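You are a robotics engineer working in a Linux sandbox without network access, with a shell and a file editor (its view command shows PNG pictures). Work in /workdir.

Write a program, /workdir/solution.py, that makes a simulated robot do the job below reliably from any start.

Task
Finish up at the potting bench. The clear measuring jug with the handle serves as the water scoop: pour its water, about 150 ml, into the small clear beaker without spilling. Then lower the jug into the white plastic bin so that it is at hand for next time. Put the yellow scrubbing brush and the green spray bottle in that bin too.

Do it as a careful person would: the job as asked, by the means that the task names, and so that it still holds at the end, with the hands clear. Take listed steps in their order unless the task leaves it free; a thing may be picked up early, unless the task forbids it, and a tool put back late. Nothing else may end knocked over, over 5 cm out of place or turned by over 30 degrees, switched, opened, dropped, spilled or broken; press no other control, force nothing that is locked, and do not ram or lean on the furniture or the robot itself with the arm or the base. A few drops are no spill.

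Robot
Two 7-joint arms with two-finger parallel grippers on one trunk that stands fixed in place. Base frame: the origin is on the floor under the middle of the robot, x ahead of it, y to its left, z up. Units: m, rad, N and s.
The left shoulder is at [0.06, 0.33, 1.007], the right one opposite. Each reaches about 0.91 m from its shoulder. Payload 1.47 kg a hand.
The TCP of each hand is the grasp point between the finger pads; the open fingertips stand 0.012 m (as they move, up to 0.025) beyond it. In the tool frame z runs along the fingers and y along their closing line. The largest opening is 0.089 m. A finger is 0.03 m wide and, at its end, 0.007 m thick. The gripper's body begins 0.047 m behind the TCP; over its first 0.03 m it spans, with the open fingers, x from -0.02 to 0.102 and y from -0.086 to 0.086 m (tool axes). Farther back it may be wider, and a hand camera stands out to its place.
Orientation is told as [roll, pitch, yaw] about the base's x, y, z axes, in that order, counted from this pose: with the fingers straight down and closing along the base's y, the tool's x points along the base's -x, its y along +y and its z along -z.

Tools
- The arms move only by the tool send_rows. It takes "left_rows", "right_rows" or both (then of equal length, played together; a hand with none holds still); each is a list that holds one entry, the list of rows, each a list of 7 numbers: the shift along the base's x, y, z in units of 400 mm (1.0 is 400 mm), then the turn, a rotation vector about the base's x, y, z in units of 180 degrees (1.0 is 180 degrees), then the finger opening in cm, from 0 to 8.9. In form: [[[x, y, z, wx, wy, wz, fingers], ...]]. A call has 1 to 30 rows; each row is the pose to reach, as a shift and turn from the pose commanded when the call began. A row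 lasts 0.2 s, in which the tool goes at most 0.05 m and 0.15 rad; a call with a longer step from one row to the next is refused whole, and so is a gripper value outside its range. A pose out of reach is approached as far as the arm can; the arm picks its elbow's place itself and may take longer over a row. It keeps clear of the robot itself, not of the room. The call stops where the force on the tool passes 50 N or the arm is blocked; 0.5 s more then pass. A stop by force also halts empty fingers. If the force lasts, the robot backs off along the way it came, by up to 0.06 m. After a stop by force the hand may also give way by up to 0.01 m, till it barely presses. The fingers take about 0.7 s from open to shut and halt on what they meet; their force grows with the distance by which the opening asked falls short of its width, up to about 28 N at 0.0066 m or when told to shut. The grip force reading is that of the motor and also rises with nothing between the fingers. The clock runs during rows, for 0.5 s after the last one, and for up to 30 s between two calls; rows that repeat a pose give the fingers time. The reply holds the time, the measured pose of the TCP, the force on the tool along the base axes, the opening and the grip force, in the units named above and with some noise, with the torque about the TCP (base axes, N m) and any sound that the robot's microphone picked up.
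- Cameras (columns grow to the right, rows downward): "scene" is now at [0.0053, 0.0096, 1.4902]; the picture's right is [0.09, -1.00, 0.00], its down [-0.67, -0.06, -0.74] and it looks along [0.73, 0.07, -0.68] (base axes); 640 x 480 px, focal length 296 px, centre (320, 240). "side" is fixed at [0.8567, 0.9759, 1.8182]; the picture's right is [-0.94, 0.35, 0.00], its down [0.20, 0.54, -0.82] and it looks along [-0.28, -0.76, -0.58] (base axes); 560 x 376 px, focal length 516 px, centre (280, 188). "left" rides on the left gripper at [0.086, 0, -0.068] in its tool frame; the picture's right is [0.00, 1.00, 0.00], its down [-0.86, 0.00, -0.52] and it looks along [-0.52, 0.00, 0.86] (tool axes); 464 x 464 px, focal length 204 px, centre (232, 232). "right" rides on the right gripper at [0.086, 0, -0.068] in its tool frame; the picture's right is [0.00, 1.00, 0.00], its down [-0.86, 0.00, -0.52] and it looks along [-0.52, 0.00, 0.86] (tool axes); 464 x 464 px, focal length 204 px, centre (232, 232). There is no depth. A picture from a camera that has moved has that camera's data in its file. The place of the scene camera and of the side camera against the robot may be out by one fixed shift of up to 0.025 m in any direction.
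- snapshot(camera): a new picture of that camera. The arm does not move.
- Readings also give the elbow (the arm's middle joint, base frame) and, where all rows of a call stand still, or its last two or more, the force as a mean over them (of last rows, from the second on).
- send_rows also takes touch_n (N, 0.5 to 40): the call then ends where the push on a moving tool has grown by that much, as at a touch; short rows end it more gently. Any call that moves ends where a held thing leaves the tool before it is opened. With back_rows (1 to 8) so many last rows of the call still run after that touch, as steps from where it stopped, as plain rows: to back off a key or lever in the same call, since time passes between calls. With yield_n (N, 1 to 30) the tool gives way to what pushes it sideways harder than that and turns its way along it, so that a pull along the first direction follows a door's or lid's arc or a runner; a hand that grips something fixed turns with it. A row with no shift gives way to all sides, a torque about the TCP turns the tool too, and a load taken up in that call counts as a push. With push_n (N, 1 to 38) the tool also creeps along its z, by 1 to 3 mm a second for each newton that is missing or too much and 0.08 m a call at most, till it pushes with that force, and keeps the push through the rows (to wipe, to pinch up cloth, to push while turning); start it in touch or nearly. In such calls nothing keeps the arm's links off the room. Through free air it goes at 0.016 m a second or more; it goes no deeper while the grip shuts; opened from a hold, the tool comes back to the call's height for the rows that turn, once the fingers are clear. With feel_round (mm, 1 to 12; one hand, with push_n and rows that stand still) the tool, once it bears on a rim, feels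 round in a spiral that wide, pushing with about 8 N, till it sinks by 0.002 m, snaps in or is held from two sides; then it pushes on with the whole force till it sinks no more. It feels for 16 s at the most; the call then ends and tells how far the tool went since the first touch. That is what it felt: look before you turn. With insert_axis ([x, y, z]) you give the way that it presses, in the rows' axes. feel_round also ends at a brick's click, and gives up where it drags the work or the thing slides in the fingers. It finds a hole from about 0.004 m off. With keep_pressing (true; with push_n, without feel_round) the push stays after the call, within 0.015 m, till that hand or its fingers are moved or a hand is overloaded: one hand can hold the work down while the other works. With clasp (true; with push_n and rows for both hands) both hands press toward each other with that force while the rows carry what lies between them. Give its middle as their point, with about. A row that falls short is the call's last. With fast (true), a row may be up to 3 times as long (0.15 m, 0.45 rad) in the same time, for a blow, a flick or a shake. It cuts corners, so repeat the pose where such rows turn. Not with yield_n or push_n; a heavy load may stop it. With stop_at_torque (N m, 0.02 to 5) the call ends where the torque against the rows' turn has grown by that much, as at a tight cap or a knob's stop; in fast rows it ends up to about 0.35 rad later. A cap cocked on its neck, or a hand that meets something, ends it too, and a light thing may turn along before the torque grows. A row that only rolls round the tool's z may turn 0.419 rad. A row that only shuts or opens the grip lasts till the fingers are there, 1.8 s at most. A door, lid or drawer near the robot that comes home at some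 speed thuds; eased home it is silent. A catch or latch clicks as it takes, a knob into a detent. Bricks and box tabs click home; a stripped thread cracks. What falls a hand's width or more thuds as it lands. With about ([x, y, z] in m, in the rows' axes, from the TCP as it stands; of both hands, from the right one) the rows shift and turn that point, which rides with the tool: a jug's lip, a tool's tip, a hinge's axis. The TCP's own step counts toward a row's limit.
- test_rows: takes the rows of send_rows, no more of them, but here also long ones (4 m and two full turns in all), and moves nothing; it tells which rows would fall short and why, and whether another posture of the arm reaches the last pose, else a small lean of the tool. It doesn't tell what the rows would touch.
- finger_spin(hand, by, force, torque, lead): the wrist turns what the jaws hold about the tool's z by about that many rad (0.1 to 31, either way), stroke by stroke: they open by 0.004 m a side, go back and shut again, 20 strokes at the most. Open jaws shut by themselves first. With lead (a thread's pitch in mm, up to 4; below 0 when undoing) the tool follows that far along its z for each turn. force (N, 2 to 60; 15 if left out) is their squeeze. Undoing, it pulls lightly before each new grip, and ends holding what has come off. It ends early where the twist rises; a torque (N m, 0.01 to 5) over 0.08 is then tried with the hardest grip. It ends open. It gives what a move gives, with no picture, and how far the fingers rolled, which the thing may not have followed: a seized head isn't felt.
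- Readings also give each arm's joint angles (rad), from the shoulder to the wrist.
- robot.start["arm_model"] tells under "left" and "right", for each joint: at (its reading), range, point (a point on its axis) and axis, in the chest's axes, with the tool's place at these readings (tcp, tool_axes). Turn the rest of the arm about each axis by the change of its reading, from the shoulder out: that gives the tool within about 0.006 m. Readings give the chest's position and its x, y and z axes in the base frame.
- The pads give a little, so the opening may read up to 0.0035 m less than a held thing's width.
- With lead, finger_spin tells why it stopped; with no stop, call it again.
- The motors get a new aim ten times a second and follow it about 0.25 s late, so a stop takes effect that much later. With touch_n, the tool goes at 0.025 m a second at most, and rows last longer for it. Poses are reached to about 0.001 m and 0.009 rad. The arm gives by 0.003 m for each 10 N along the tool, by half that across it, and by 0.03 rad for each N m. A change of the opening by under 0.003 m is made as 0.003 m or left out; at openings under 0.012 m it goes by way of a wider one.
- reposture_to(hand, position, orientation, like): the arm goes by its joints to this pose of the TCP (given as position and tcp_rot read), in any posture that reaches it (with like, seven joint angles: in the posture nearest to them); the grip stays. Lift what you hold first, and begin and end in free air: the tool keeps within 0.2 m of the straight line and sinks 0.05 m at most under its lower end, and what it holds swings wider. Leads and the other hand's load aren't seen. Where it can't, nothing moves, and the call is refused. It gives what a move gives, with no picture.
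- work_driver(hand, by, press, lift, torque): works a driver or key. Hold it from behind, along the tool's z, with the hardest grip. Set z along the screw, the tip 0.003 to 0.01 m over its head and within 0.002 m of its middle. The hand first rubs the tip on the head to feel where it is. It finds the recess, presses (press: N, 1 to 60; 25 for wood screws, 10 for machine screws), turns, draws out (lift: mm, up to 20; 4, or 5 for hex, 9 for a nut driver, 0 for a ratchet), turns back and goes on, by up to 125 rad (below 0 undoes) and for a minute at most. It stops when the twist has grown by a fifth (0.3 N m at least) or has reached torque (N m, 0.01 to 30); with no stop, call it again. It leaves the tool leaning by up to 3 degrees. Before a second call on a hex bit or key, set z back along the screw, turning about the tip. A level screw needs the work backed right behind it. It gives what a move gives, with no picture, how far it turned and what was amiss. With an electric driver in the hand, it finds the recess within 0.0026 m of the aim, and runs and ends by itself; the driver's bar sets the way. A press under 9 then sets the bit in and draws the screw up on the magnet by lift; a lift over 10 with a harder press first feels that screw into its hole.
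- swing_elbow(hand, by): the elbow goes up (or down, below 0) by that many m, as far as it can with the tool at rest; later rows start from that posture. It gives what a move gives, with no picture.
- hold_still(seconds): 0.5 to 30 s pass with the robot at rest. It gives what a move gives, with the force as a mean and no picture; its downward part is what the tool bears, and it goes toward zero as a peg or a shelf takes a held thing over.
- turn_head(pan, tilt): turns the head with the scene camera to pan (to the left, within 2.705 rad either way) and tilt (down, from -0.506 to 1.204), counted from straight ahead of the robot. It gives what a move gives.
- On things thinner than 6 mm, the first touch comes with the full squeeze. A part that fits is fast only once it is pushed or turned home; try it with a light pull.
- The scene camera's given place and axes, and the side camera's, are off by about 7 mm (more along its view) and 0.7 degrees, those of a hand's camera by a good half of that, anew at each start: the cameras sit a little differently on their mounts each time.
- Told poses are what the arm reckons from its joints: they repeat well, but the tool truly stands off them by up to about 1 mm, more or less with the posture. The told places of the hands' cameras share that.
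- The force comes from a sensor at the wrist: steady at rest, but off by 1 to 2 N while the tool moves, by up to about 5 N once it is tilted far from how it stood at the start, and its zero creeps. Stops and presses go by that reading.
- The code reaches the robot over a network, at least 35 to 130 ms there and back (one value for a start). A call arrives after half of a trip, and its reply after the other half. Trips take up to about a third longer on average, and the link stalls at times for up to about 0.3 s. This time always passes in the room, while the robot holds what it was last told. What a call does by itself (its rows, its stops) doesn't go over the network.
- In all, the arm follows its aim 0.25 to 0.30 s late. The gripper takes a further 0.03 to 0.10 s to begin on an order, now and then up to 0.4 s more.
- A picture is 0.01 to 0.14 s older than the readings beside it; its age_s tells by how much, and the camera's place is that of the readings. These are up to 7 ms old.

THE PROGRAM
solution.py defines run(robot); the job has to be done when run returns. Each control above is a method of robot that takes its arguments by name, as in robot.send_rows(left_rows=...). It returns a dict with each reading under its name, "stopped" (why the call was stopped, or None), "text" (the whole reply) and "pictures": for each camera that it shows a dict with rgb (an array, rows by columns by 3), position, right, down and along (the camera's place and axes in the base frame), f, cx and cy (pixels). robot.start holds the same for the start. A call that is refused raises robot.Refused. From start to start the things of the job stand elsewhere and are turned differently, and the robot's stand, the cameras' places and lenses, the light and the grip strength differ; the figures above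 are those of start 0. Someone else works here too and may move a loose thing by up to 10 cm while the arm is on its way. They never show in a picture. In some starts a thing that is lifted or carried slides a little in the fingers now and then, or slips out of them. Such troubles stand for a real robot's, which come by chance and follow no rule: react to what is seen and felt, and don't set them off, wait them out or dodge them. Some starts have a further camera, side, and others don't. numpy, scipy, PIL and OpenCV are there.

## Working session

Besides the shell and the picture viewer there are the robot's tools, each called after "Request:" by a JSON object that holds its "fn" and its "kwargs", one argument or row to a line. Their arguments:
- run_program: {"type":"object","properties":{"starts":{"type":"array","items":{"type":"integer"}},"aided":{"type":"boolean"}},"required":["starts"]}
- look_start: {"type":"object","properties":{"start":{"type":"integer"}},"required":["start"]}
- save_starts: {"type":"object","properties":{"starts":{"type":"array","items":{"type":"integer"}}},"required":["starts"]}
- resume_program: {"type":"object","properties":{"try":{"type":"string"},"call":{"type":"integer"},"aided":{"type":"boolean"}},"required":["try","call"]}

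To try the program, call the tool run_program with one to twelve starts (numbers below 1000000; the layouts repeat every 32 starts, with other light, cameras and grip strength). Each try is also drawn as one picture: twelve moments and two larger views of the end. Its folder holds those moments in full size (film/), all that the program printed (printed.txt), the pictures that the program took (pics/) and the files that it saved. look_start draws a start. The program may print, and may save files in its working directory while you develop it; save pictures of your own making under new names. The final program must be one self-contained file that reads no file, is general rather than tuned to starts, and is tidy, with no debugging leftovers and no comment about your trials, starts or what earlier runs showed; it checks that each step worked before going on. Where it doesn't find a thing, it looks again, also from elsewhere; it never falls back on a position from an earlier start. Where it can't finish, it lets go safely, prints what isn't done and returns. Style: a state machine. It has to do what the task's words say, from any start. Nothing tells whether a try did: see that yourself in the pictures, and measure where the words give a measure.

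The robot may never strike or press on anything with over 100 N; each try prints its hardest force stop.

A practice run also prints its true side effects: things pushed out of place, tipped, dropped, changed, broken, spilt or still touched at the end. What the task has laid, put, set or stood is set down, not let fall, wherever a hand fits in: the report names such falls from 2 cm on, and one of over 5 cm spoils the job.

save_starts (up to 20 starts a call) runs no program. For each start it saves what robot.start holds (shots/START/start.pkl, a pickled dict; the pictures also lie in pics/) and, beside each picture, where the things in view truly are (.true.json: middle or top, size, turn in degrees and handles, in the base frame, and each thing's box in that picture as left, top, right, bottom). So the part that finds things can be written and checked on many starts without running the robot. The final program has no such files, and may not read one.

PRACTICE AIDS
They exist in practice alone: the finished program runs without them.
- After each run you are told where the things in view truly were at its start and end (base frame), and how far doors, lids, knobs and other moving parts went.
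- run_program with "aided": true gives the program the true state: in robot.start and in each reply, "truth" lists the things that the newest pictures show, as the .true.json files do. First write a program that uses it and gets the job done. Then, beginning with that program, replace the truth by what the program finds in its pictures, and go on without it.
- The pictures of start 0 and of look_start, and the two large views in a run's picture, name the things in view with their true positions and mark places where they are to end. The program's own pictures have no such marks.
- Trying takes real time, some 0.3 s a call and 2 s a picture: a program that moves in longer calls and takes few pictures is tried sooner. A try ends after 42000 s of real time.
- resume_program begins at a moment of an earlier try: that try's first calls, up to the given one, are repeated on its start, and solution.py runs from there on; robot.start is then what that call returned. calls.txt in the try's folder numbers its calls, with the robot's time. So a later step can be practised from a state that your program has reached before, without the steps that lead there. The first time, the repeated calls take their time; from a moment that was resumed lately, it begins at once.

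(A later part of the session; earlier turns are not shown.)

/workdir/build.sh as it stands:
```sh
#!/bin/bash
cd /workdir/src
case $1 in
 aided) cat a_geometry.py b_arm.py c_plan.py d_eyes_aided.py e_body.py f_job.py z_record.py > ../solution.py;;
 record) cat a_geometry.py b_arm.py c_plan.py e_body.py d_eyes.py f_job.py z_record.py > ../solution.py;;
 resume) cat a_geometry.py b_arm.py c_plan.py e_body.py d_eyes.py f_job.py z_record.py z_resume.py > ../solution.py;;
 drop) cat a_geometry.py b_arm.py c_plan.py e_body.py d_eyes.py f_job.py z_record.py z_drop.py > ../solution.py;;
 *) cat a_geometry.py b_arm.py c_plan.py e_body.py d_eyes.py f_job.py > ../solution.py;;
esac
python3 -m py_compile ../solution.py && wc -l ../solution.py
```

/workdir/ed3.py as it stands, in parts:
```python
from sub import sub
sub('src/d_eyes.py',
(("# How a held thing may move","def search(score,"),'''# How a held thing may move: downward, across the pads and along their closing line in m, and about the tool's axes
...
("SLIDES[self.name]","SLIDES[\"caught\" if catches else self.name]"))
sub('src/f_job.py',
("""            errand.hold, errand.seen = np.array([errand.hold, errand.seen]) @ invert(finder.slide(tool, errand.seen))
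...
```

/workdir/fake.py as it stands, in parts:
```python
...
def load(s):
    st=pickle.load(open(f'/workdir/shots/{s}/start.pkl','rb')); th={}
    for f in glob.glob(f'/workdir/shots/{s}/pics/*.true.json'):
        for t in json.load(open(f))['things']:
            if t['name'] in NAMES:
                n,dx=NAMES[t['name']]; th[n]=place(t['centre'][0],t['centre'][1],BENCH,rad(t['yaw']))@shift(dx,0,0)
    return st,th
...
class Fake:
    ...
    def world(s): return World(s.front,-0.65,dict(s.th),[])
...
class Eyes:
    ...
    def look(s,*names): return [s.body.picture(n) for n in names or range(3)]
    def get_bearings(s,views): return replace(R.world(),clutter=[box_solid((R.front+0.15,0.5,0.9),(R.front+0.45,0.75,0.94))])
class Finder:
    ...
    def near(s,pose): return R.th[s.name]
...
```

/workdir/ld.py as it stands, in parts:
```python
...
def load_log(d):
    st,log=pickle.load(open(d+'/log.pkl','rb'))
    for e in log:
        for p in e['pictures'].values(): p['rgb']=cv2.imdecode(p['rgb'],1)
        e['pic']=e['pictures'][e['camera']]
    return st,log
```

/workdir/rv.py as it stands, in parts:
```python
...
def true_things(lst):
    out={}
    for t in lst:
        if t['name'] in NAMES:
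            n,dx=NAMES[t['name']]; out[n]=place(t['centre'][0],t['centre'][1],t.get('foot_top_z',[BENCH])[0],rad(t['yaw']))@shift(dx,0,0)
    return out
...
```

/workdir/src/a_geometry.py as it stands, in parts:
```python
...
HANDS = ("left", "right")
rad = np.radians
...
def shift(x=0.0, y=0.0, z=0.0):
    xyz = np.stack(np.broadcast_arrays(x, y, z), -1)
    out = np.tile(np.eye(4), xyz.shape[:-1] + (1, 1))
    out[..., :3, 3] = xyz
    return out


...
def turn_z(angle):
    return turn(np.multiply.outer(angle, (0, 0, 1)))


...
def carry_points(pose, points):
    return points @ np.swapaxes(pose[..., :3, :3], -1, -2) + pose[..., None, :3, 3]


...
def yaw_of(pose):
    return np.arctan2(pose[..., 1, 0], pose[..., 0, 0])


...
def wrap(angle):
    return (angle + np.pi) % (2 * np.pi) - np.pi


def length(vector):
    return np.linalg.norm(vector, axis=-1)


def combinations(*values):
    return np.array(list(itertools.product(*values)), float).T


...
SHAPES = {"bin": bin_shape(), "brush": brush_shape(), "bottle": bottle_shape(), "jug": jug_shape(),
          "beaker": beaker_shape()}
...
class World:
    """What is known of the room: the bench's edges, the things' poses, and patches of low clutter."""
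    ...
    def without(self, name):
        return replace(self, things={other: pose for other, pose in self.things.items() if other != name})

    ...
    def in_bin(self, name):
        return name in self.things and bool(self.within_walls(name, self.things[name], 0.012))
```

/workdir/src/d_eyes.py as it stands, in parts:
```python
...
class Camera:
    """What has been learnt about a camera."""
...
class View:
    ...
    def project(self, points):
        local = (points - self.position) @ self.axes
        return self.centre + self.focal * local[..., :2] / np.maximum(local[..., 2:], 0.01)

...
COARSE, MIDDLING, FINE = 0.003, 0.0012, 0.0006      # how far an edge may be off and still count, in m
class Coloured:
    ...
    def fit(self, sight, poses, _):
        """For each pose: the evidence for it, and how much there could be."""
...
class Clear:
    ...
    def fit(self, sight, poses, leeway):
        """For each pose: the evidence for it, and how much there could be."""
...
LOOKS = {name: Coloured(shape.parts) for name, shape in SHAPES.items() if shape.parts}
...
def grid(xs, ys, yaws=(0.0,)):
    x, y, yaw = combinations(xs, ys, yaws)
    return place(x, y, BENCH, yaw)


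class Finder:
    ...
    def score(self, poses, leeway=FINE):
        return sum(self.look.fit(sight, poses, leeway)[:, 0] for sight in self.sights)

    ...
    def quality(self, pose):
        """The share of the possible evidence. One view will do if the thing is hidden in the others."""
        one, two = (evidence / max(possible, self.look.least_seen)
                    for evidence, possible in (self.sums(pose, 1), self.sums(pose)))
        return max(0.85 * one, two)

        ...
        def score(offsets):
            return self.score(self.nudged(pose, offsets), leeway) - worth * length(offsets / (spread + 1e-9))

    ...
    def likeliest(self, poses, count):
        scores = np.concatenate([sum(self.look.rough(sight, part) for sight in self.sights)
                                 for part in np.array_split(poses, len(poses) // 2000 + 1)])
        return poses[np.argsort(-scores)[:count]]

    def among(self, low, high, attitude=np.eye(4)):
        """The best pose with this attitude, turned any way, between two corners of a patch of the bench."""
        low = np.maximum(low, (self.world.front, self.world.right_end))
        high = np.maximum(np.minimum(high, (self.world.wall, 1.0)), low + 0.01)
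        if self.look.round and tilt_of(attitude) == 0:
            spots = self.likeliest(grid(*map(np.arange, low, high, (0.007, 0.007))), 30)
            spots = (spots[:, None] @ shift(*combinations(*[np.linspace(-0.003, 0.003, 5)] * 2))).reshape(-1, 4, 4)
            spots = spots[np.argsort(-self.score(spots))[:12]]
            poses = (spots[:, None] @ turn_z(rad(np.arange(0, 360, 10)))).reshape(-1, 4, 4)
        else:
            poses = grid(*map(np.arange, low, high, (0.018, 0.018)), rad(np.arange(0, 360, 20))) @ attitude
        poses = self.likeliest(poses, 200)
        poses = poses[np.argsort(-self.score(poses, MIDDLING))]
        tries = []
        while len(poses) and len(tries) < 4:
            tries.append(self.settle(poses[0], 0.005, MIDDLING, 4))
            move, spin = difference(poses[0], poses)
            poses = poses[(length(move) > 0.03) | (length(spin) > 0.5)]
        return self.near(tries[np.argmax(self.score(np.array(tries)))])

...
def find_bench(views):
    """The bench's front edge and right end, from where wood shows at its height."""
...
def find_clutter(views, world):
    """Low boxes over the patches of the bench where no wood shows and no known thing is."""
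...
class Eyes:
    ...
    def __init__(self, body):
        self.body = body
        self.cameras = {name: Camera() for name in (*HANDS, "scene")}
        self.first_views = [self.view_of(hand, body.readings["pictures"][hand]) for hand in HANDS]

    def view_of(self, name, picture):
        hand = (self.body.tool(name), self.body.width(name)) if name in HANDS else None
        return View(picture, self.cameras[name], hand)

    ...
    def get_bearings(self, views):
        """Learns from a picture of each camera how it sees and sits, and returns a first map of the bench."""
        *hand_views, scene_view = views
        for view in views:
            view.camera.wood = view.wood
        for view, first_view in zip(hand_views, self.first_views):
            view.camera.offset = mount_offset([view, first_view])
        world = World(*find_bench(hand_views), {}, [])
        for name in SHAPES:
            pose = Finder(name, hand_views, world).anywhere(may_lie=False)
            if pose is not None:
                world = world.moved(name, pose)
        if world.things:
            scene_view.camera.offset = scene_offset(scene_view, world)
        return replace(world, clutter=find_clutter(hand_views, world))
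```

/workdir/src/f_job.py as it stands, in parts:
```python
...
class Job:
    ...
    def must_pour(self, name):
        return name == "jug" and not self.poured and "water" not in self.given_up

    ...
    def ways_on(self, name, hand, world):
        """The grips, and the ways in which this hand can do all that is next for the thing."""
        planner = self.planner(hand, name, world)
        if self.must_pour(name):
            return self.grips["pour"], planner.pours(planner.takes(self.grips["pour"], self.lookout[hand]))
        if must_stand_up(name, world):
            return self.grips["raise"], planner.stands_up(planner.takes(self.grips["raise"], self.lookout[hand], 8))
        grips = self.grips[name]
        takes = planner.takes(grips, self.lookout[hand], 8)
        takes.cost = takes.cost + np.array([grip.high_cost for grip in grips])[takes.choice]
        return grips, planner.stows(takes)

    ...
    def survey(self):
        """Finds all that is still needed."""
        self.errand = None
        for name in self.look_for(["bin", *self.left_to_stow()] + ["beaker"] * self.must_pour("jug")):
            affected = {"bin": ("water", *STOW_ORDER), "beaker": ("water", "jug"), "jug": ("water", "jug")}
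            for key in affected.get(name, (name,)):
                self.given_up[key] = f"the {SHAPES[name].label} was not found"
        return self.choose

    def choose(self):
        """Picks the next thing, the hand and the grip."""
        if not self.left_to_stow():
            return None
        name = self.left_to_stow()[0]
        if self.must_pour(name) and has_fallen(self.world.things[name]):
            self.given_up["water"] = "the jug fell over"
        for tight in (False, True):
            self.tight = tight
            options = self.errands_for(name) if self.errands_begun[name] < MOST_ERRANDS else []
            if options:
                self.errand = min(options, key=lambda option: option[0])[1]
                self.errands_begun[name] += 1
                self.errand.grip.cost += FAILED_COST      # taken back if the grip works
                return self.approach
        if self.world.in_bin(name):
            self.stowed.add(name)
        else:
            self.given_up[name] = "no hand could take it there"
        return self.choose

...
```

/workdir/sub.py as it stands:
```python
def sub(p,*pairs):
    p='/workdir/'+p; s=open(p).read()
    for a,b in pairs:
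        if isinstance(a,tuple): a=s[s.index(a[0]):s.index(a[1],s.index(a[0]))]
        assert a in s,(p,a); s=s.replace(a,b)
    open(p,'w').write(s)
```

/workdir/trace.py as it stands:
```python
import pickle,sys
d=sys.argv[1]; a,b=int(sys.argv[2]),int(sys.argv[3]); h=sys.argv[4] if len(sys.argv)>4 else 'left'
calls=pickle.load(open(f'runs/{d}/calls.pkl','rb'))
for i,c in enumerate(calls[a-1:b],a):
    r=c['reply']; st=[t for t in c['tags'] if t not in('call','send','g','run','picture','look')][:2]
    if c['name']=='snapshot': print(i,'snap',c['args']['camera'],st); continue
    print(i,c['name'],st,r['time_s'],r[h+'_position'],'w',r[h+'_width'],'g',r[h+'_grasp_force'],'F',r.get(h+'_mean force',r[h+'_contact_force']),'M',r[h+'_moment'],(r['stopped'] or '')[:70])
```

View /workdir/v/p74.png

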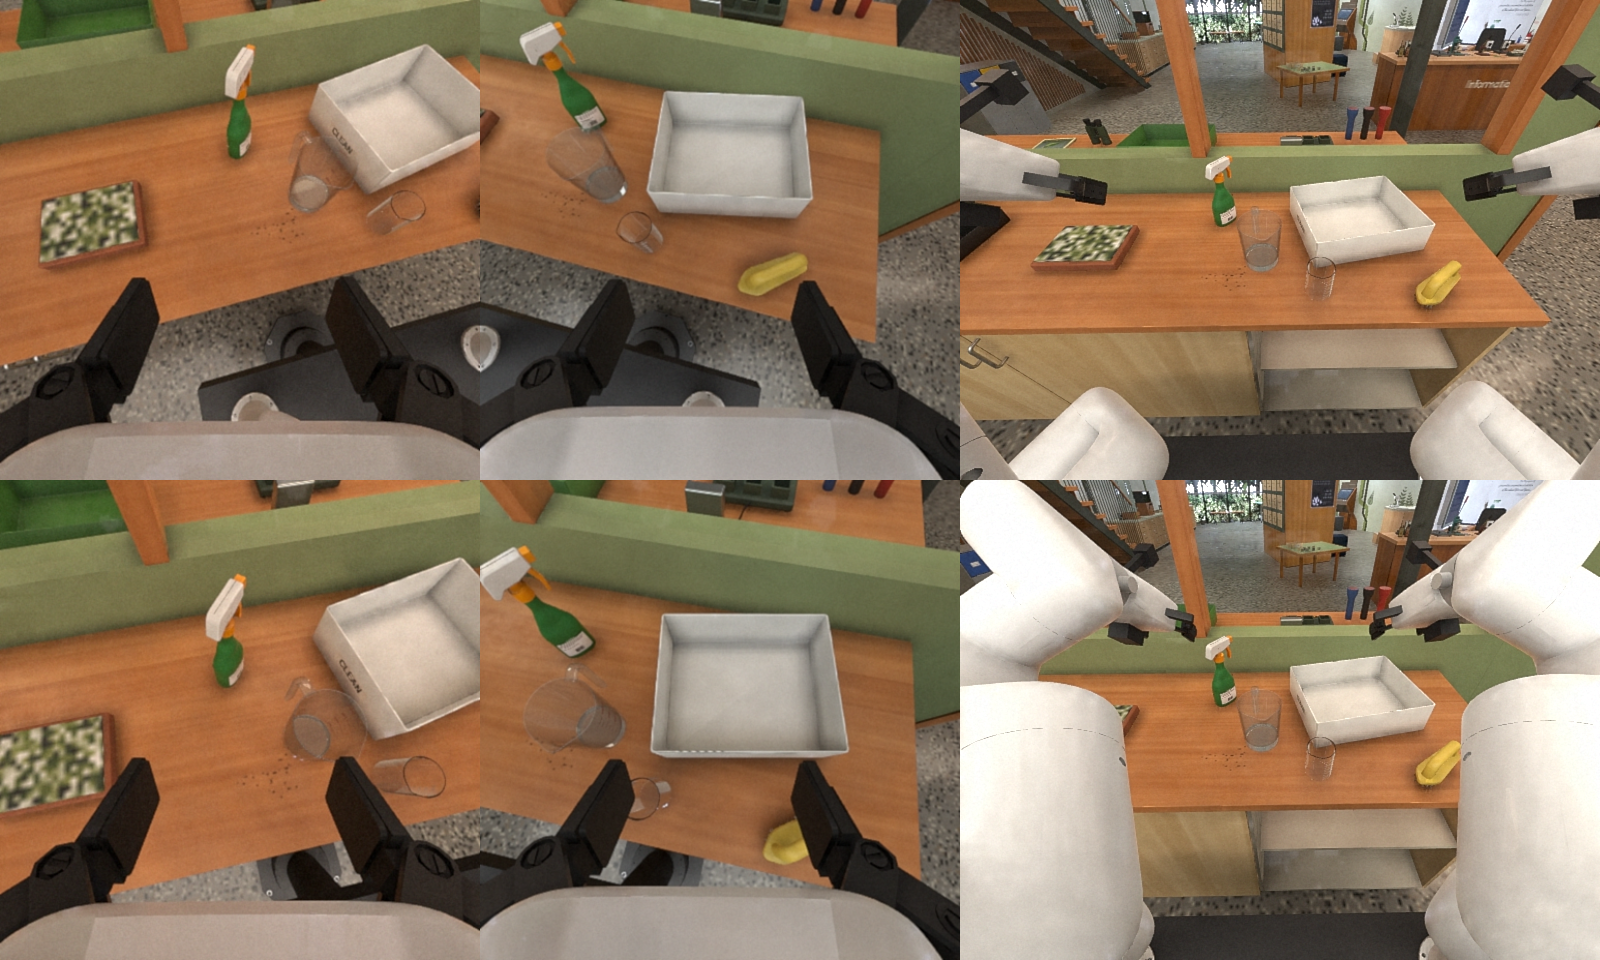

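```bash
cd /workdir && export OMP_NUM_THREADS=1 && cat > p74c.py <<'E'
from pl import *
d=sys.argv[1]
st,log=load_log(f'runs/{d}'); C={c:Camera(**v) for c,v in log[3]['cams'].items()}
views=[view_of(e,C) for e in log[:3]]; T=true_things(log[0]['truth']+log[1]['truth']+log[2]['truth'])
w=World(**log[3]['world']); w=w.without('jug').without('beaker')
print({n:np.round(1000*(P[:2,3]-T[n][:2,3])) for n,P in World(**log[3]['world']).things.items()})
for vs,nm in ((views[:2],'hands'),(views,'all'),(views[:1],'l'),(views[1:2],'r'),(views[2:],'s')):
    f=Finder('jug',vs,w); P=f.near(T['jug']); Q=f.among((-1,-1),(2,0.7))
    print(nm,'near truth',np.round(1000*(P[:2,3]-T['jug'][:2,3])),round(f.score(P[None])[0],1),round(f.quality(P),2),'| search',np.round(1000*(Q[:2,3]-T['jug'][:2,3])),round(f.score(Q[None])[0],1),round(f.quality(Q),2), [np.round(f.look.fit(s,P[None],FINE)[0]) for s in f.sights])
ims=[]
for e,v in zip(log[:3],views):
    im=e['pic']['rgb'].copy(); c=v.project(carry_points(T['jug'],np.array([[0,0,.08]])))[0].astype(int); x0,y0=max(c[0]-70,0),max(c[1]-70,0)
    im=cv2.resize(im[y0:y0+140,x0:x0+140],None,fx=4,fy=4,interpolation=cv2.INTER_CUBIC)
    for cu in LOOKS['jug'].curves:
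        for p in v.project(carry_points(T['jug'],cu.points)): cv2.circle(im,tuple(((p-(x0,y0)+0.5)*4).astype(int)),1,(0,0,255),-1)
    ims.append(im)
Image.fromarray(np.hstack(ims)).save('v/p74c.png')
E
timeout 300 python3 p74c.py 023_start74
```

```text
{'bin': array([-1., -1.]), 'brush': array([-4., -1.]), 'bottle': array([-2.,  2.]), 'beaker': array([-3.,  1.])}
hands near truth [-1. -1.] 89.8 0.34 | search [ 1. 19.] 64.6 0.25 [array([ 43., 140.]), array([ 47., 122.])]
all near truth [-2. -1.] 149.7 0.41 | search [ 6. 11.] 95.3 0.25 [array([ 42., 140.]), array([ 44., 123.]), array([ 63., 140.])]
l near truth [-1.  2.] 53.1 0.38 | search [ 1. 19.] 38.2 0.27 [array([ 53., 140.])]
r near truth [-2. -3.] 54.8 0.44 | search [-2. -3.] 54.7 0.44 [array([ 55., 124.])]
s near truth [-4. -2.] 67.1 0.48 | search [-4. -2.] 67.1 0.48 [array([ 67., 140.])]
```

View /workdir/v/p74c.png

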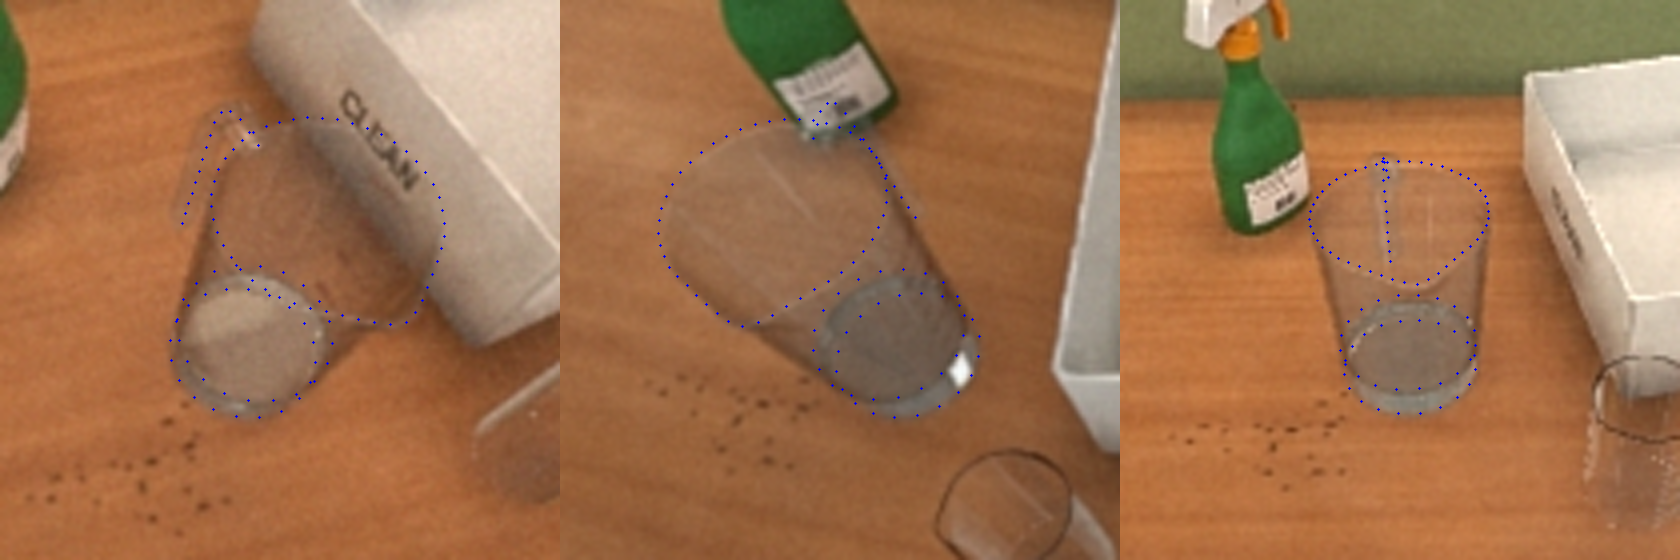

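```bash
cd /workdir && export OMP_NUM_THREADS=1 && cat > p74d.py <<'E'
from pl import *
d=sys.argv[1]
st,log=load_log(f'runs/{d}'); C={c:Camera(**v) for c,v in log[3]['cams'].items()}
views=[view_of(e,C) for e in log[:3]]; T=true_things(log[0]['truth']+log[1]['truth']+log[2]['truth'])['jug']
w=World(**log[3]['world']); w=w.without('jug').without('beaker')
def off(P): return np.c_[np.round(1000*(P[:,:2,3]-T[:2,3])),np.round(np.degrees(wrap(yaw_of(P)-yaw_of(T))))].astype(int).tolist()
for vs in (views[:2],views):
    self=Finder('jug',vs,w); low=np.array([w.front,w.right_end]); high=np.array([w.wall,0.7])
    spots = self.likeliest(grid(*map(np.arange, low, high, (0.007, 0.007))), 30); print('30',[o[:2] for o in off(spots)])
    spots = (spots[:, None] @ shift(*combinations(*[np.linspace(-0.003, 0.003, 5)] * 2))).reshape(-1, 4, 4)
    sc=self.score(spots); spots = spots[np.argsort(-sc)[:12]]; print('12',[o[:2] for o in off(spots)],np.sort(-sc)[:12].round())
    poses = (spots[:, None] @ turn_z(rad(np.arange(0, 360, 10)))).reshape(-1, 4, 4)
    poses = self.likeliest(poses, 200); poses = poses[np.argsort(-self.score(poses, MIDDLING))]; print(off(poses[:8]))
    print('true at leeways',[self.score(T[None],l).round() for l in (COARSE,MIDDLING,FINE)],'found',[self.score(poses[:1],l).round() for l in (COARSE,MIDDLING,FINE)])
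E
timeout 300 python3 p74d.py 023_start74
```

```text
30 [[0, 16], [7, 16], [0, -5], [-7, 2], [0, 23], [-7, -5], [0, -12], [-21, -12], [7, 23], [-14, -5], [14, 16], [7, 9], [-7, 16], [-105, 51], [-7, 30], [-14, 2], [14, 23], [-14, -26], [-7, -26], [-14, 30], [-14, -19], [7, -19], [-7, 23], [0, -26], [7, -12], [91, 261], [-14, 23], [14, -19], [-7, -19], [-7, -12]]
12 [[1, 18], [1, 19], [1, 16], [3, 18], [3, 19], [3, 16], [0, 18], [0, 16], [4, 18], [4, 19], [1, 20], [0, 19]] [-59. -58. -58. -58. -58. -57. -57. -57. -57. -57. -56. -56.]
[[1, 18, -12], [1, 19, -12], [1, 16, -12], [3, 18, -12], [3, 19, -12], [3, 16, -12], [0, 18, -12], [0, 16, -12]]
true at leeways [array([89.]), array([82.]), array([82.])] found [array([65.]), array([59.]), array([59.])]
30 [[0, 16], [7, 16], [-7, -5], [0, -5], [-7, 2], [0, 23], [7, 23], [-21, -12], [0, -12], [-14, -5], [14, 23], [14, 16], [-7, 16], [-14, 2], [-7, 23], [-28, -19], [7, 9], [-7, -12], [-14, 23], [-14, 9], [-7, 30], [-14, -12], [-49, 9], [-28, 9], [-14, -19], [-35, 9], [21, 23], [-28, -12], [21, 30], [0, 30]]
12 [[1, 18], [1, 19], [3, 18], [0, 18], [1, 16], [3, 19], [0, 19], [4, 18], [0, 16], [3, 16], [4, 19], [1, 20]] [-88. -87. -86. -86. -86. -86. -85. -85. -85. -85. -85. -84.]
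[[1, 18, -12], [1, 19, -12], [3, 18, -12], [0, 18, -12], [1, 16, -12], [3, 19, -12], [0, 19, -12], [4, 18, -12]]
true at leeways [array([146.]), array([137.]), array([137.])] found [array([96.]), array([88.]), array([88.])]
```

```bash
cd /workdir && export OMP_NUM_THREADS=1 && cat > ev_search.py <<'E'
"""ev_search.py PART: does the whole-bench search find what a fit from the true pose finds?"""
from pl import *
part=int(sys.argv[1]); bad=0; n=0; tt=0
runs=sorted(glob.glob('runs/01[56]_*')+glob.glob('runs/02[3]_*')+glob.glob('runs/022_start[2345]*'))
for d in runs[part::2]:
    st,log=pickle.load(open(d+'/log.pkl','rb')); log=log[:4]
    for e in log: e['pic']={**e['pictures'][e['camera']]}; e['pic']['rgb']=cv2.imdecode(e['pic']['rgb'],1)
    C={c:Camera(**v) for c,v in log[3]['cams'].items()}
    views=[view_of(e,C) for e in log[:3]]; T=true_things(log[0]['truth']+log[1]['truth']+log[2]['truth'])
    w=World(**log[3]['world']).without('jug').without('beaker')
    for name in ('jug','beaker'):
        for vs,nm in ((views[:2],'hands'),(views[:1],'l'),(views[1:2],'r')):
            f=Finder(name,vs,w); P=f.near(T[name]); t=time.time(); Q=f.among((-1,-1),(2,0.7)); tt+=time.time()-t; n+=1
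            a,b=f.score(np.array([P,Q])); e=1000*length((Q-P)[:2,3])
            if b<0.93*a: bad+=1; print(d[5:],name,nm,f'{a:.0f} {b:.0f} off {e:.0f} q {f.quality(P):.2f} {f.quality(Q):.2f}',flush=True)
print('missed',bad,'of',n,f'{tt/n:.2f}s each')
E
(timeout 560 python3 ev_search.py 0 > /tmp/s0.txt 2>&1 & timeout 560 python3 ev_search.py 1 > /tmp/s1.txt 2>&1; wait); cat /tmp/s0.txt /tmp/s1.txt
```

```text
015_start17 jug r 29 25 off 630 q 0.48 0.18
016_start31 jug r 59 36 off 34 q 0.61 0.33
023_start74 jug hands 90 65 off 20 q 0.34 0.25
023_start74 jug l 53 38 off 17 q 0.38 0.27
missed 4 of 138 0.56s each
015_start31 jug r 56 36 off 33 q 0.57 0.32
016_start20 jug r 35 27 off 527 q 0.46 0.19
022_start29 jug r 33 24 off 909 q 0.59 0.22
missed 3 of 132 0.56s each
```

```bash
cd /workdir && export OMP_NUM_THREADS=1 && python3 - <<'E'
from sub import sub
sub('src/d_eyes.py',(("            spots = self.likeliest(grid(*map(np.arange, low, high, (0.007","        else:\n            poses = grid("),
"""            spots = self.likeliest(grid(*map(np.arange, low, high, (0.006, 0.006))), 80)
            spots = spots[:, None] @ shift(*combinations(*[np.linspace(-0.003, 0.003, 5)] * 2))
            closest = self.score(spots.reshape(-1, 4, 4)).reshape(len(spots), -1).argmax(1)
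            poses = (spots[range(len(spots)), closest, None] @ turn_z(rad(np.arange(0, 360, 10)))).reshape(-1, 4, 4)
"""),
("poses = poses[(length(move) > 0.03) | (length(spin) > 0.5)]","poses = poses[(length(move) > (0.012 if self.look.round else 0.03)) | (length(spin) > 0.5)]"))
E
(timeout 560 python3 ev_search.py 0 > /tmp/s0.txt 2>&1 & timeout 560 python3 ev_search.py 1 > /tmp/s1.txt 2>&1; wait); cat /tmp/s0.txt /tmp/s1.txt
```

```text
missed 0 of 138 0.77s each
missed 0 of 132 0.77s each
```

```bash
cd /workdir && export OMP_NUM_THREADS=1 && python3 - <<'E'
from sub import sub
sub('src/d_eyes.py',
("""        self.first_views = [self.view_of(hand, body.readings["pictures"][hand]) for hand in HANDS]
""","""        self.first_views = [self.view_of(hand, body.readings["pictures"][hand]) for hand in HANDS]
        self.overview = None      # the hands' first views of the whole bench
"""),
("""        *hand_views, scene_view = views
""","""        *self.overview, scene_view = views
"""),
("zip(hand_views, self.first_views)","zip(self.overview, self.first_views)"),
("World(*find_bench(hand_views), {}, [])","World(*find_bench(self.overview), {}, [])"),
("Finder(name, hand_views, world).anywhere","Finder(name, self.overview, world).anywhere"),
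("""        return replace(world, clutter=find_clutter(hand_views, world))
""","""        return world

    def with_clutter(self, world):
        return replace(world, clutter=find_clutter(self.overview, world))
"""))
sub('src/f_job.py',
("""                self.given_up[key] = f"the {SHAPES[name].label} was not found"
""","""                self.given_up[key] = f"the {SHAPES[name].label} was not found"
        if not any(self.errands_begun.values()):
            self.world = self.eyes.with_clutter(self.world)
"""),
("""        if self.world.in_bin(name):
            self.stowed.add(name)
        else:
            self.given_up[name] = "no hand could take it there"
""","""        if self.must_pour(name):
            self.given_up["water"] = self.given_up[name] = "no hand could pour from the jug"
        elif self.world.in_bin(name):
            self.stowed.add(name)
        else:
            self.given_up[name] = "no hand could take it there"
"""))
sub('fake.py',("    def get_bearings(s,views)","    def with_clutter(s,world): return world\n    def get_bearings(s,views)"))
E
cat > cl.py <<'E'
from pl import *
for d in sorted(glob.glob('runs/01[5-7]_*')+glob.glob('runs/02[23]_*')):
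    calls=pickle.load(open(f'{d}/calls.pkl','rb')); w=calls[-1]['world']
    print(d[5:],round(w['front'],2),round(w['right_end'],2),*[f"{s[0][:2,3].round(2)}±{s[1][:2].round(2)}" for s in w['clutter']])
E
timeout 300 python3 cl.py
```

```text
015_start1 0.39 -0.65 [0.69 0.63]±[0.1  0.14]
015_start11 0.39 -0.66 [0.69 0.63]±[0.11 0.13]
015_start17 0.35 -0.66 [0.64 0.62]±[0.11 0.14]
015_start2 0.34 -0.66 [0.63 0.62]±[0.11 0.14]
015_start3 0.29 -0.71 [0.58 0.57]±[0.11 0.14]
015_start31 0.35 -0.65 [0.64 0.63]±[0.11 0.14]
015_start4 0.39 -0.66 [0.69 0.64]±[0.11 0.13]
015_start5 0.3 -1.0 [0.62 0.8 ]±[0.17 0.07] [0.59 0.36]±[0.11 0.14]
015_start6 0.35 -0.65 [0.64 0.63]±[0.11 0.14]
015_start7 0.39 -0.66 [0.69 0.63]±[0.11 0.13]
015_start8 0.34 -0.66 [0.63 0.62]±[0.11 0.14]
015_start9 0.29 -0.7 [0.58 0.57]±[0.11 0.14]
016_start12 0.34 -0.65 [0.63 0.63]±[0.11 0.14]
016_start13 0.35 -0.71 [0.65 0.58]±[0.11 0.14]
016_start14 0.34 -0.61 [0.64 0.69]±[0.11 0.14]
016_start15 0.35 -0.6 [0.64 0.68]±[0.11 0.14]
016_start16 0.35 -0.7 [0.64 0.59]±[0.11 0.12]
016_start18 0.34 -0.66 [0.64 0.62]±[0.1  0.14]
016_start19 0.34 -0.61 [0.64 0.69]±[0.11 0.14]
016_start20 0.29 -0.66 [0.58 0.63]±[0.11 0.14]
016_start21 0.39 -0.66 [0.69 0.64]±[0.11 0.13]
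016_start30 0.35 -0.61 [0.64 0.68]±[0.11 0.14]
016_start31 0.35 -0.65 [0.64 0.63]±[0.11 0.14]
016_start4 0.39 -0.66 [0.69 0.64]±[0.11 0.13]
017_start0 0.34 -0.65 [0.63 0.62]±[0.11 0.14]
017_start16 0.35 -0.7 [0.64 0.59]±[0.11 0.12]
017_start22 0.3 -0.71 [0.59 0.57]±[0.11 0.14]
017_start23 0.25 -0.66 [0.53 0.63]±[0.11 0.14]
017_start24 0.29 -0.65 [0.58 0.63]±[0.11 0.14]
017_start25 0.35 -0.66 [0.64 0.62]±[0.11 0.14]
017_start26 0.35 -0.65 [0.64 0.62]±[0.11 0.14]
017_start27 0.34 -0.65 [0.64 0.62]±[0.1  0.14]
017_start28 0.39 -0.65 [0.69 0.63]±[0.11 0.14]
017_start29 0.35 -0.66 [0.65 0.63]±[0.11 0.14]
017_start31 0.35 -0.65 [0.64 0.63]±[0.11 0.14]
017_start7 0.39 -0.66 [0.69 0.63]±[0.11 0.13]
022_start1 0.39 -0.65 [0.68 0.63]±[0.11 0.14]
022_start13 0.35 -0.71 [0.65 0.58]±[0.11 0.14]
022_start16 0.35 -0.7 [0.64 0.59]±[0.11 0.12]
022_start21 0.39 -0.66 [0.69 0.63]±[0.11 0.14]
022_start26 0.35 -0.65 [0.64 0.62]±[0.11 0.14]
022_start27 0.34 -0.65 [0.63 0.62]±[0.11 0.14]
022_start29 0.35 -0.66 [0.65 0.63]±[0.11 0.14]
022_start31 0.35 -0.65 [0.64 0.63]±[0.11 0.14]
022_start35 0.3 -0.71 [0.59 0.57]±[0.11 0.14]
022_start38 0.35 -0.66 [0.64 0.63]±[0.11 0.14]
022_start40 0.35 -0.65 [0.64 0.63]±[0.11 0.14]
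022_start5 0.3 -1.0 [0.62 0.81]±[0.17 0.07] [0.59 0.36]±[0.11 0.14]
023_start13 0.35 -0.71 [0.65 0.58]±[0.11 0.14]
023_start15 0.35 -0.6 [0.64 0.68]±[0.11 0.14]
023_start16 0.35 -0.7 [0.64 0.59]±[0.11 0.12]
023_start30 0.35 -0.61 [0.64 0.68]±[0.11 0.14]
023_start48 0.35 -0.71 [0.64 0.59]±[0.11 0.12]
023_start6 0.35 -0.65 [0.64 0.63]±[0.11 0.14]
023_start62 0.34 -0.61 [0.63 0.67]±[0.11 0.14]
023_start68 0.4 -0.66 [0.69 0.64]±[0.11 0.13]
023_start70 0.35 -0.66 [0.64 0.62]±[0.11 0.14]
023_start74 0.34 -0.65 [0.56 0.07]±[0.06 0.06] [0.63 0.62]±[0.11 0.14]
023_start77 0.35 -0.7 [0.64 0.57]±[0.11 0.14]
023_start79 0.34 -0.6 [0.63 0.68]±[0.11 0.14]
```

```bash
cd /workdir && export OMP_NUM_THREADS=1 && cat > wt.py <<'E'
from pl import *
for d in sorted(glob.glob('runs/02[23]_*')):
    calls=pickle.load(open(f'{d}/calls.pkl','rb')); L={}; fmax=0
    for c in calls:
        r=c['reply']
        for h in HANDS:
            if h+'_contact_force' in r: fmax=max(fmax,length(np.array(r[h+'_contact_force'])))
        if c['name']=='hold_still' and c['tags'][0]=='load' and c['errand']['name']=='jug':
            L.setdefault(c['tags'][1],[]).append(-r[c['errand']['hand']+'_contact_force'][2])
    if 'tip_back' not in L: continue
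    full=L['bring_to_beaker'][0]; after=L['tip_back'][0]; empty_hand=L['take'][0]
    print(d[5:],f"water out {full-after:.2f} N; jug when lifted {L['take'][1]-empty_hand:.2f}; so jug after {L['take'][1]-empty_hand-(full-after):.2f}; max force {fmax:.1f}")
E
timeout 300 python3 wt.py; ./build.sh; python3 -m pyflakes solution.py 2>&1 | head; awk 'length>120{print FILENAME": "FNR": "length}' solution.py
```

```text
2036 ../solution.py
python3.13: No module named pyflakes
```

```bash
cd /workdir && export OMP_NUM_THREADS=1 && sed -i "s/c\['tags'\]\[0\]=='load'/c['tags'][1]=='load'/; s/L.setdefault(c\['tags'\]\[1\]/L.setdefault(c['tags'][2]/" wt.py && timeout 300 python3 wt.py; python3 - <<'E'
import ast,re
src=open('/workdir/solution.py').read(); t=ast.parse(src)
names=set()
for n in ast.walk(t):
    if isinstance(n,(ast.FunctionDef,ast.ClassDef)): names.add(n.name)
    if isinstance(n,ast.Name) and isinstance(n.ctx,ast.Store): names.add(n.id)
    if isinstance(n,ast.Attribute) and isinstance(n.ctx,ast.Store): names.add(n.attr)
    if isinstance(n,ast.arg): names.add(n.arg)
    if isinstance(n,ast.alias): names.add(n.asname or n.name)
print('used once:',[n for n in sorted(names) if len(re.findall(r'\b'+n+r'\b',src))<2])
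E
```

```text
022_start1 water out 1.90 N; jug when lifted 3.20; so jug after 1.30; max force 6.9
022_start13 water out 1.80 N; jug when lifted 3.40; so jug after 1.60; max force 7.1
022_start16 water out 1.40 N; jug when lifted 3.10; so jug after 1.70; max force 5.9
022_start21 water out 1.90 N; jug when lifted 3.70; so jug after 1.80; max force 8.0
022_start26 water out 2.30 N; jug when lifted 3.00; so jug after 0.70; max force 6.2
022_start27 water out 1.40 N; jug when lifted 3.60; so jug after 2.20; max force 5.1
022_start29 water out 1.50 N; jug when lifted 3.20; so jug after 1.70; max force 5.1
022_start31 water out 1.40 N; jug when lifted 3.10; so jug after 1.70; max force 6.1
022_start35 water out 0.90 N; jug when lifted 3.40; so jug after 2.50; max force 5.7
022_start38 water out 1.40 N; jug when lifted 3.20; so jug after 1.80; max force 5.9
022_start40 water out 1.70 N; jug when lifted 3.30; so jug after 1.60; max force 5.0
022_start5 water out 1.60 N; jug when lifted 3.00; so jug after 1.40; max force 5.6
023_start13 water out 1.50 N; jug when lifted 3.40; so jug after 1.90; max force 8.0
023_start15 water out 1.20 N; jug when lifted 3.30; so jug after 2.10; max force 9.4
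023_start16 water out 1.60 N; jug when lifted 3.30; so jug after 1.70; max force 5.5
023_start30 water out 1.60 N; jug when lifted 3.30; so jug after 1.70; max force 4.9
023_start48 water out 1.70 N; jug when lifted 3.50; so jug after 1.80; max force 5.9
023_start6 water out 1.70 N; jug when lifted 3.40; so jug after 1.70; max force 4.1
023_start62 water out 1.30 N; jug when lifted 3.20; so jug after 1.90; max force 6.0
023_start68 water out 1.20 N; jug when lifted 3.00; so jug after 1.80; max force 5.6
023_start70 water out 1.40 N; jug when lifted 3.20; so jug after 1.80; max force 5.4
023_start77 water out 1.70 N; jug when lifted 3.50; so jug after 1.80; max force 6.4
023_start79 water out 1.40 N; jug when lifted 3.20; so jug after 1.80; max force 5.1
used once: ['__getitem__', '__len__']
```

```bash
cd /workdir && export OMP_NUM_THREADS=1 && cat > wt2.py <<'E'
from pl import *
for d in sorted(glob.glob('runs/02[23]_*')):
    calls=pickle.load(open(f'{d}/calls.pkl','rb')); o=[]
    for c in calls:
        if c['name']=='hold_still' and c['errand'] and c['errand']['name']=='jug':
            o.append(f"{c['tags'][2][:6] if c['tags'][1] in('load','set_fingers') else c['tags'][1][:6]}:{-c['reply'][c['errand']['hand']+'_contact_force'][2]:.2f}")
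    print(d[5:],*o)
E
timeout 300 python3 wt2.py; python3 - <<'E'
import pickle
calls=pickle.load(open('/workdir/runs/022_start35/calls.pkl','rb'))
c=[c for c in calls if c['name']=='hold_still' and c['tags'][1]=='load'][2]
print(c['reply']['text'][:900]); print({k:v for k,v in c['reply'].items() if 'force' in k})
E
```

```text
022_start1 approa:0.10 take:0.10 take:0.20 take:3.30 bring_:3.50 pour:1.30 tip_ba:1.60 lower_:2.10 lower_:-1.90 open_a:0.60
022_start13 approa:0.80 take:0.30 take:0.50 take:3.70 bring_:3.20 pour:2.70 tip_ba:1.40 lower_:1.70 lower_:-2.30 open_a:0.20
022_start16 approa:0.20 take:-0.20 take:-0.30 take:2.90 bring_:3.10 pour:1.40 tip_ba:1.70 lower_:1.80 lower_:-2.40 open_a:0.10
022_start21 approa:-0.90 take:-2.10 take:-1.90 take:1.60 bring_:3.90 pour:-0.70 tip_ba:2.00 lower_:1.90 lower_:-2.20 open_a:0.30
022_start26 approa:1.90 take:0.90 take:0.20 take:3.90 bring_:4.70 pour:1.80 tip_ba:2.40 lower_:2.50 lower_:-1.60 open_a:1.20
022_start27 approa:2.70 take:0.10 take:-1.60 take:3.70 bring_:2.60 pour:2.40 tip_ba:1.20 lower_:3.40 lower_:-0.40 open_a:1.80
022_start29 approa:-0.20 take:0.20 take:0.10 take:3.40 bring_:3.00 pour:1.40 tip_ba:1.50 lower_:1.40 lower_:-2.50 open_a:-0.00
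022_start31 approa:0.20 take:0.20 take:0.10 take:3.30 bring_:3.30 pour:1.80 tip_ba:1.90 lower_:1.60 lower_:-2.50 open_a:0.10
022_start35 approa:-0.90 take:-1.70 take:-2.90 take:1.70 bring_:1.90 pour:4.20 tip_ba:1.00 lower_:0.10 lower_:-4.20 open_a:-2.00
022_start38 approa:0.50 take:-0.10 take:-0.20 take:3.10 bring_:3.10 pour:2.10 tip_ba:1.70 lower_:1.60 lower_:-2.50 open_a:0.30
022_start40 approa:-1.20 take:0.30 take:-2.10 take:3.60 bring_:4.20 pour:0.80 tip_ba:2.50 lower_:1.10 lower_:-3.10 open_a:-0.60
022_start5 approa:-0.00 take:-0.30 take:-0.30 take:2.70 bring_:3.10 pour:1.20 tip_ba:1.50 lower_:1.20 lower_:-2.70 open_a:-0.20
023_start13 approa:0.80 take:0.40 take:0.40 take:3.80 bring_:3.20 pour:3.00 tip_ba:1.70 lower_:1.80 lower_:-2.40 open_a:0.40
023_start15 approa:0.20 take:-0.50 take:-0.40 take:2.80 bring_:3.10 pour:3.90 tip_ba:1.90 lower_:1.30 lower_:-2.70 open_a:-0.10
023_start16 approa:0.20 take:-0.20 take:-0.30 take:3.10 bring_:3.20 pour:1.40 tip_ba:1.60 lower_:1.90 lower_:-2.20 open_a:0.30
023_start30 approa:-1.20 take:-0.10 take:-0.00 take:3.20 bring_:3.10 pour:0.20 tip_ba:1.50 lower_:1.00 lower_:-3.10 open_a:-0.80
023_start48 approa:0.30 take:-0.10 take:-0.00 take:3.40 bring_:3.30 pour:1.50 tip_ba:1.60 lower_:2.10 lower_:-2.20 open_a:0.40
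023_start6 approa:-0.90 take:0.40 take:0.20 take:3.80 bring_:3.10 pour:0.70 tip_ba:1.40 lower_:1.30 lower_:-2.60 open_a:-0.10
023_start62 approa:0.20 take:0.20 take:-0.20 take:3.40 bring_:3.20 pour:1.70 tip_ba:1.90 lower_:1.80 lower_:-2.30 open_a:0.10
023_start68 approa:-0.90 take:0.70 take:-0.10 take:3.70 bring_:3.40 pour:0.30 tip_ba:2.20 lower_:1.40 lower_:-2.50 open_a:-0.40
023_start70 approa:-0.20 take:0.10 take:-0.50 take:3.30 bring_:3.10 pour:1.60 tip_ba:1.70 lower_:2.00 lower_:-2.50 open_a:0.30
023_start74
023_start77 approa:-1.80 take:-0.90 take:-1.00 take:2.60 bring_:2.60 pour:3.10 tip_ba:0.90 lower_:0.10 lower_:-3.80 open_a:-1.20
023_start79 approa:-0.80 take:-0.10 take:0.30 take:3.10 bring_:2.60 pour:1.60 tip_ba:1.20 lower_:1.00 lower_:-3.20 open_a:-0.80
time_s: 48.9
left_position: [0.352, -0.0079, 1.0899]
left_tcp_rot: [-0.162, 0.433, 1.375]
left_contact_force: [-0.4, 0.1, -1.9]
left_mean force: [-0.38, 0.19, -1.9]
left_moment: [0.03, 0.16, 0.02]
left_width: 0.0088
left_grasp_force: 27.9
left_joint angles: [0.522, -0.405, 0.18, 2.215, 0.431, 1.002, -1.204]
left_elbow: [-0.0041, 0.356, 1.297]
right_position: [0.2999, -0.5797, 1.2799]
right_tcp_rot: [-0.002, 0.904, -2.595]
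right_contact_force: [0.5, 0.1, -0.1]
right_mean force: [0.45, 0.07, -0.14]
right_moment: [-0.01, 0.05, 0.08]
right_width: 0.0888
right_grasp_force: 0.1
right_joint angles: [-0.846, -0.347, -0.417, 1.717, 0.782, 1.868, -1.581]
right_elbow: [0.008, -0.303, 1.299]
chest position: [-0.0, -0.0, 1.0069]
chest axes: [[1.0, 0.0, 0.0], [0.0, 1.0, 0.0], [0.0, 0.0, 1.0]]
head pan, tilt: [0.0, 0.719]
{'left_contact_force': [-0.4, 0.1, -1.9], 'left_mean force': [-0.38, 0.19, -1.9], 'left_grasp_force': 27.9, 'right_contact_force': [0.5, 0.1, -0.1], 'right_mean force': [0.45, 0.07, -0.14], 'right_grasp_force': 0.1}
```

```bash
cd /workdir && export OMP_NUM_THREADS=1 && cat > wt3.py <<'E'
from pl import *
rows=[]
for d in sys.argv[1:]:
    st,log=load_log('runs/'+d); calls=pickle.load(open(f'runs/{d}/calls.pkl','rb'))
    a=[e for e in log if 'take' in e['tags']][1]; b=[e for e in log if 'tip_back' in e['tags']][0]; c=[e for e in log if e['camera']=='scene']
    T=true_things(log[0]['truth']+log[1]['truth']+log[2]['truth']); C={k:Camera(**v) for k,v in log[3]['cams'].items()}
    ims=[a['pic']['rgb'],b['pic']['rgb']]
    for e,n in ((c[0],'jug'),(c[-1],'beaker')):
        p=view_of(e,C).project(carry_points(T[n],np.array([[0,0,.06]])))[0].astype(int)
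        ims.append(cv2.resize(e['pic']['rgb'][p[1]-40:p[1]+40,p[0]-40:p[0]+40],(464,464),interpolation=cv2.INTER_CUBIC))
    rows.append(np.hstack(ims))
    print(d,[(k['tags'][2][:7],k['reply'][k['errand']['hand']+'_mean force'],k['reply'][k['errand']['hand']+'_tcp_rot']) for k in calls if k['name']=='hold_still' and k['tags'][1]=='load' and k['tags'][2] in('bring_to_beaker','tip_back')])
Image.fromarray(np.vstack(rows)).save('v/wt3.png')
E
timeout 300 python3 wt3.py 022_start35 022_start26 023_start16; timeout 100 python3 trace.py 022_start35 26 58 left | cut -c1-170
```

```text
022_start35 [('bring_t', [-0.38, 0.19, -1.9], [-0.162, 0.433, 1.375]), ('tip_bac', [-0.28, 0.08, -0.74], [-0.138, 0.391, 1.394])]
022_start26 [('bring_t', [-2.52, -0.79, -4.56], [0.159, 0.52, 2.787]), ('tip_bac', [-2.0, -0.66, -2.52], [0.162, 0.511, 2.796])]
023_start16 [('bring_t', [-0.06, 0.36, -3.16], [-0.007, 0.449, 1.316]), ('tip_bac', [0.22, 0.41, -1.59], [-0.004, 0.428, 1.309])]
26 snap left ['check_hold', 'pour']
27 send_rows ['follow', 'tip'] 52.2 [0.3445, -0.0422, 1.0768] w 0.0088 g 27.4 F [0.2, -0.3, -3.1] M [-0.09, 0.23, 0.01] 
28 snap left ['check_hold', 'pour']
29 send_rows ['follow', 'tip'] 55.6 [0.3372, -0.0676, 1.0691] w 0.0088 g 28.1 F [0.0, -0.1, -3.6] M [-0.13, 0.19, -0.01] 
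30 snap left ['check_hold', 'pour']
31 send_rows ['follow', 'tip'] 62.5 [0.3334, -0.0799, 1.071] w 0.0084 g 27.5 F [0.0, 0.1, -3.9] M [-0.03, 0.1, 0.0] 
32 send_rows ['follow', 'tip'] 68.7 [0.3294, -0.0962, 1.075] w 0.0084 g 27.8 F [-0.4, 0.8, -3.7] M [0.05, -0.05, -0.09] 
33 send_rows ['follow', 'tip'] 71.6 [0.3247, -0.1109, 1.0734] w 0.0084 g 27.7 F [-0.8, 1.4, -4.2] M [0.13, -0.12, -0.18] 
34 hold_still ['pour', '<module>'] 73.6 [0.3243, -0.1109, 1.0738] w 0.0084 g 27.8 F [-0.79, 1.39, -4.38] M [0.15, -0.11, -0.17] 
35 send_rows ['follow', 'tip'] 78.0 [0.3522, -0.0104, 1.0926] w 0.0084 g 27.7 F [-0.4, 0.2, -1.0] M [-0.02, 0.05, 0.01] 
36 hold_still ['load', 'tip_back'] 79.6 [0.3524, -0.0102, 1.093] w 0.0084 g 28.0 F [-0.28, 0.08, -0.74] M [0.0, 0.07, 0.0] 
37 snap left ['check_hold', 'tip_back']
38 send_rows ['follow', 'draw_in'] 84.1 [0.4424, 0.11, 1.0849] w 0.0084 g 27.7 F [-0.3, 0.1, -0.6] M [0.02, 0.06, 0.02] 
39 snap left ['check_hold', 'draw_in']
40 send_rows ['follow', 'bring'] 92.8 [0.5576, -0.1821, 1.1753] w 0.0076 g 27.9 F [-1.0, 0.5, -0.4] M [0.07, 0.01, 0.07] 
41 snap left ['check_hold', 'look_all_round']
42 snap right ['look_all_round', 'bring']
43 snap scene ['look_all_round', 'bring']
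44 send_rows ['follow', 'bring'] 98.2 [0.5588, -0.1798, 1.1742] w 0.0076 g 28.7 F [-1.4, 0.8, 0.0] M [0.07, -0.02, 0.1] 
45 snap left ['check_hold', 'look_all_round']
46 snap right ['look_all_round', 'bring']
47 snap scene ['look_all_round', 'bring']
48 send_rows ['follow', 'bring'] 103.9 [0.5586, -0.1791, 1.0714] w 0.0076 g 27.5 F [-1.0, 0.6, -0.1] M [0.07, 0.01, 0.07] 
49 hold_still ['load', 'lower_until_borne'] 105.5 [0.5587, -0.1792, 1.0719] w 0.0076 g 27.9 F [-1.06, 0.74, -0.07] M [0.04, 0.01, 0.06] 
50 send_rows ['lower_until_borne', 'set_down'] 110.3 [0.5586, -0.1795, 1.0372] w 0.0076 g 27.9 F [-1.1, 0.2, 1.8] M [0.03, -0.04, 0.08] stopped in row 21 (left hand): the
51 send_rows ['lower_until_borne', 'set_down'] 111.0 [0.5585, -0.1795, 1.0372] w 0.0076 g 28.1 F [-1.3, 0.5, 3.3] M [0.07, -0.02, 0.08] 
52 hold_still ['load', 'lower_until_borne'] 112.6 [0.5585, -0.1794, 1.0372] w 0.0076 g 27.8 F [-1.27, 0.39, 3.96] M [0.03, -0.03, 0.07] 
53 send_rows ['set_fingers', 'open_and_leave'] 114.2 [0.5585, -0.1794, 1.0371] w 0.044 g 0.0 F [-0.93, 0.43, 2.15] M [0.14, -0.06, 0.06] 
54 hold_still ['set_fingers', 'open_and_leave'] 115.2 [0.5585, -0.1794, 1.0372] w 0.044 g 0.1 F [-0.97, 0.49, 1.97] M [0.14, -0.06, 0.07] 
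55 send_rows ['follow', 'draw_back'] 117.8 [0.5475, -0.1336, 1.1576] w 0.044 g 0.1 F [-1.0, 0.7, 1.4] M [0.08, -0.08, 0.06] 
56 snap left ['check_place', '<module>']
57 reposture_to ['swing', 'swing_to'] 120.5 [0.2096, 0.4775, 1.3946] w 0.044 g 0.0 F [-2.2, 1.0, 1.3] M [-0.01, -0.01, -0.07] 
58 reposture_to ['swing', 'swing_to'] 121.7 [0.3005, 0.581, 1.2795] w 0.044 g 0.0 F [-1.8, 0.9, 1.5] M [0.04, -0.03, 0.01] 
```

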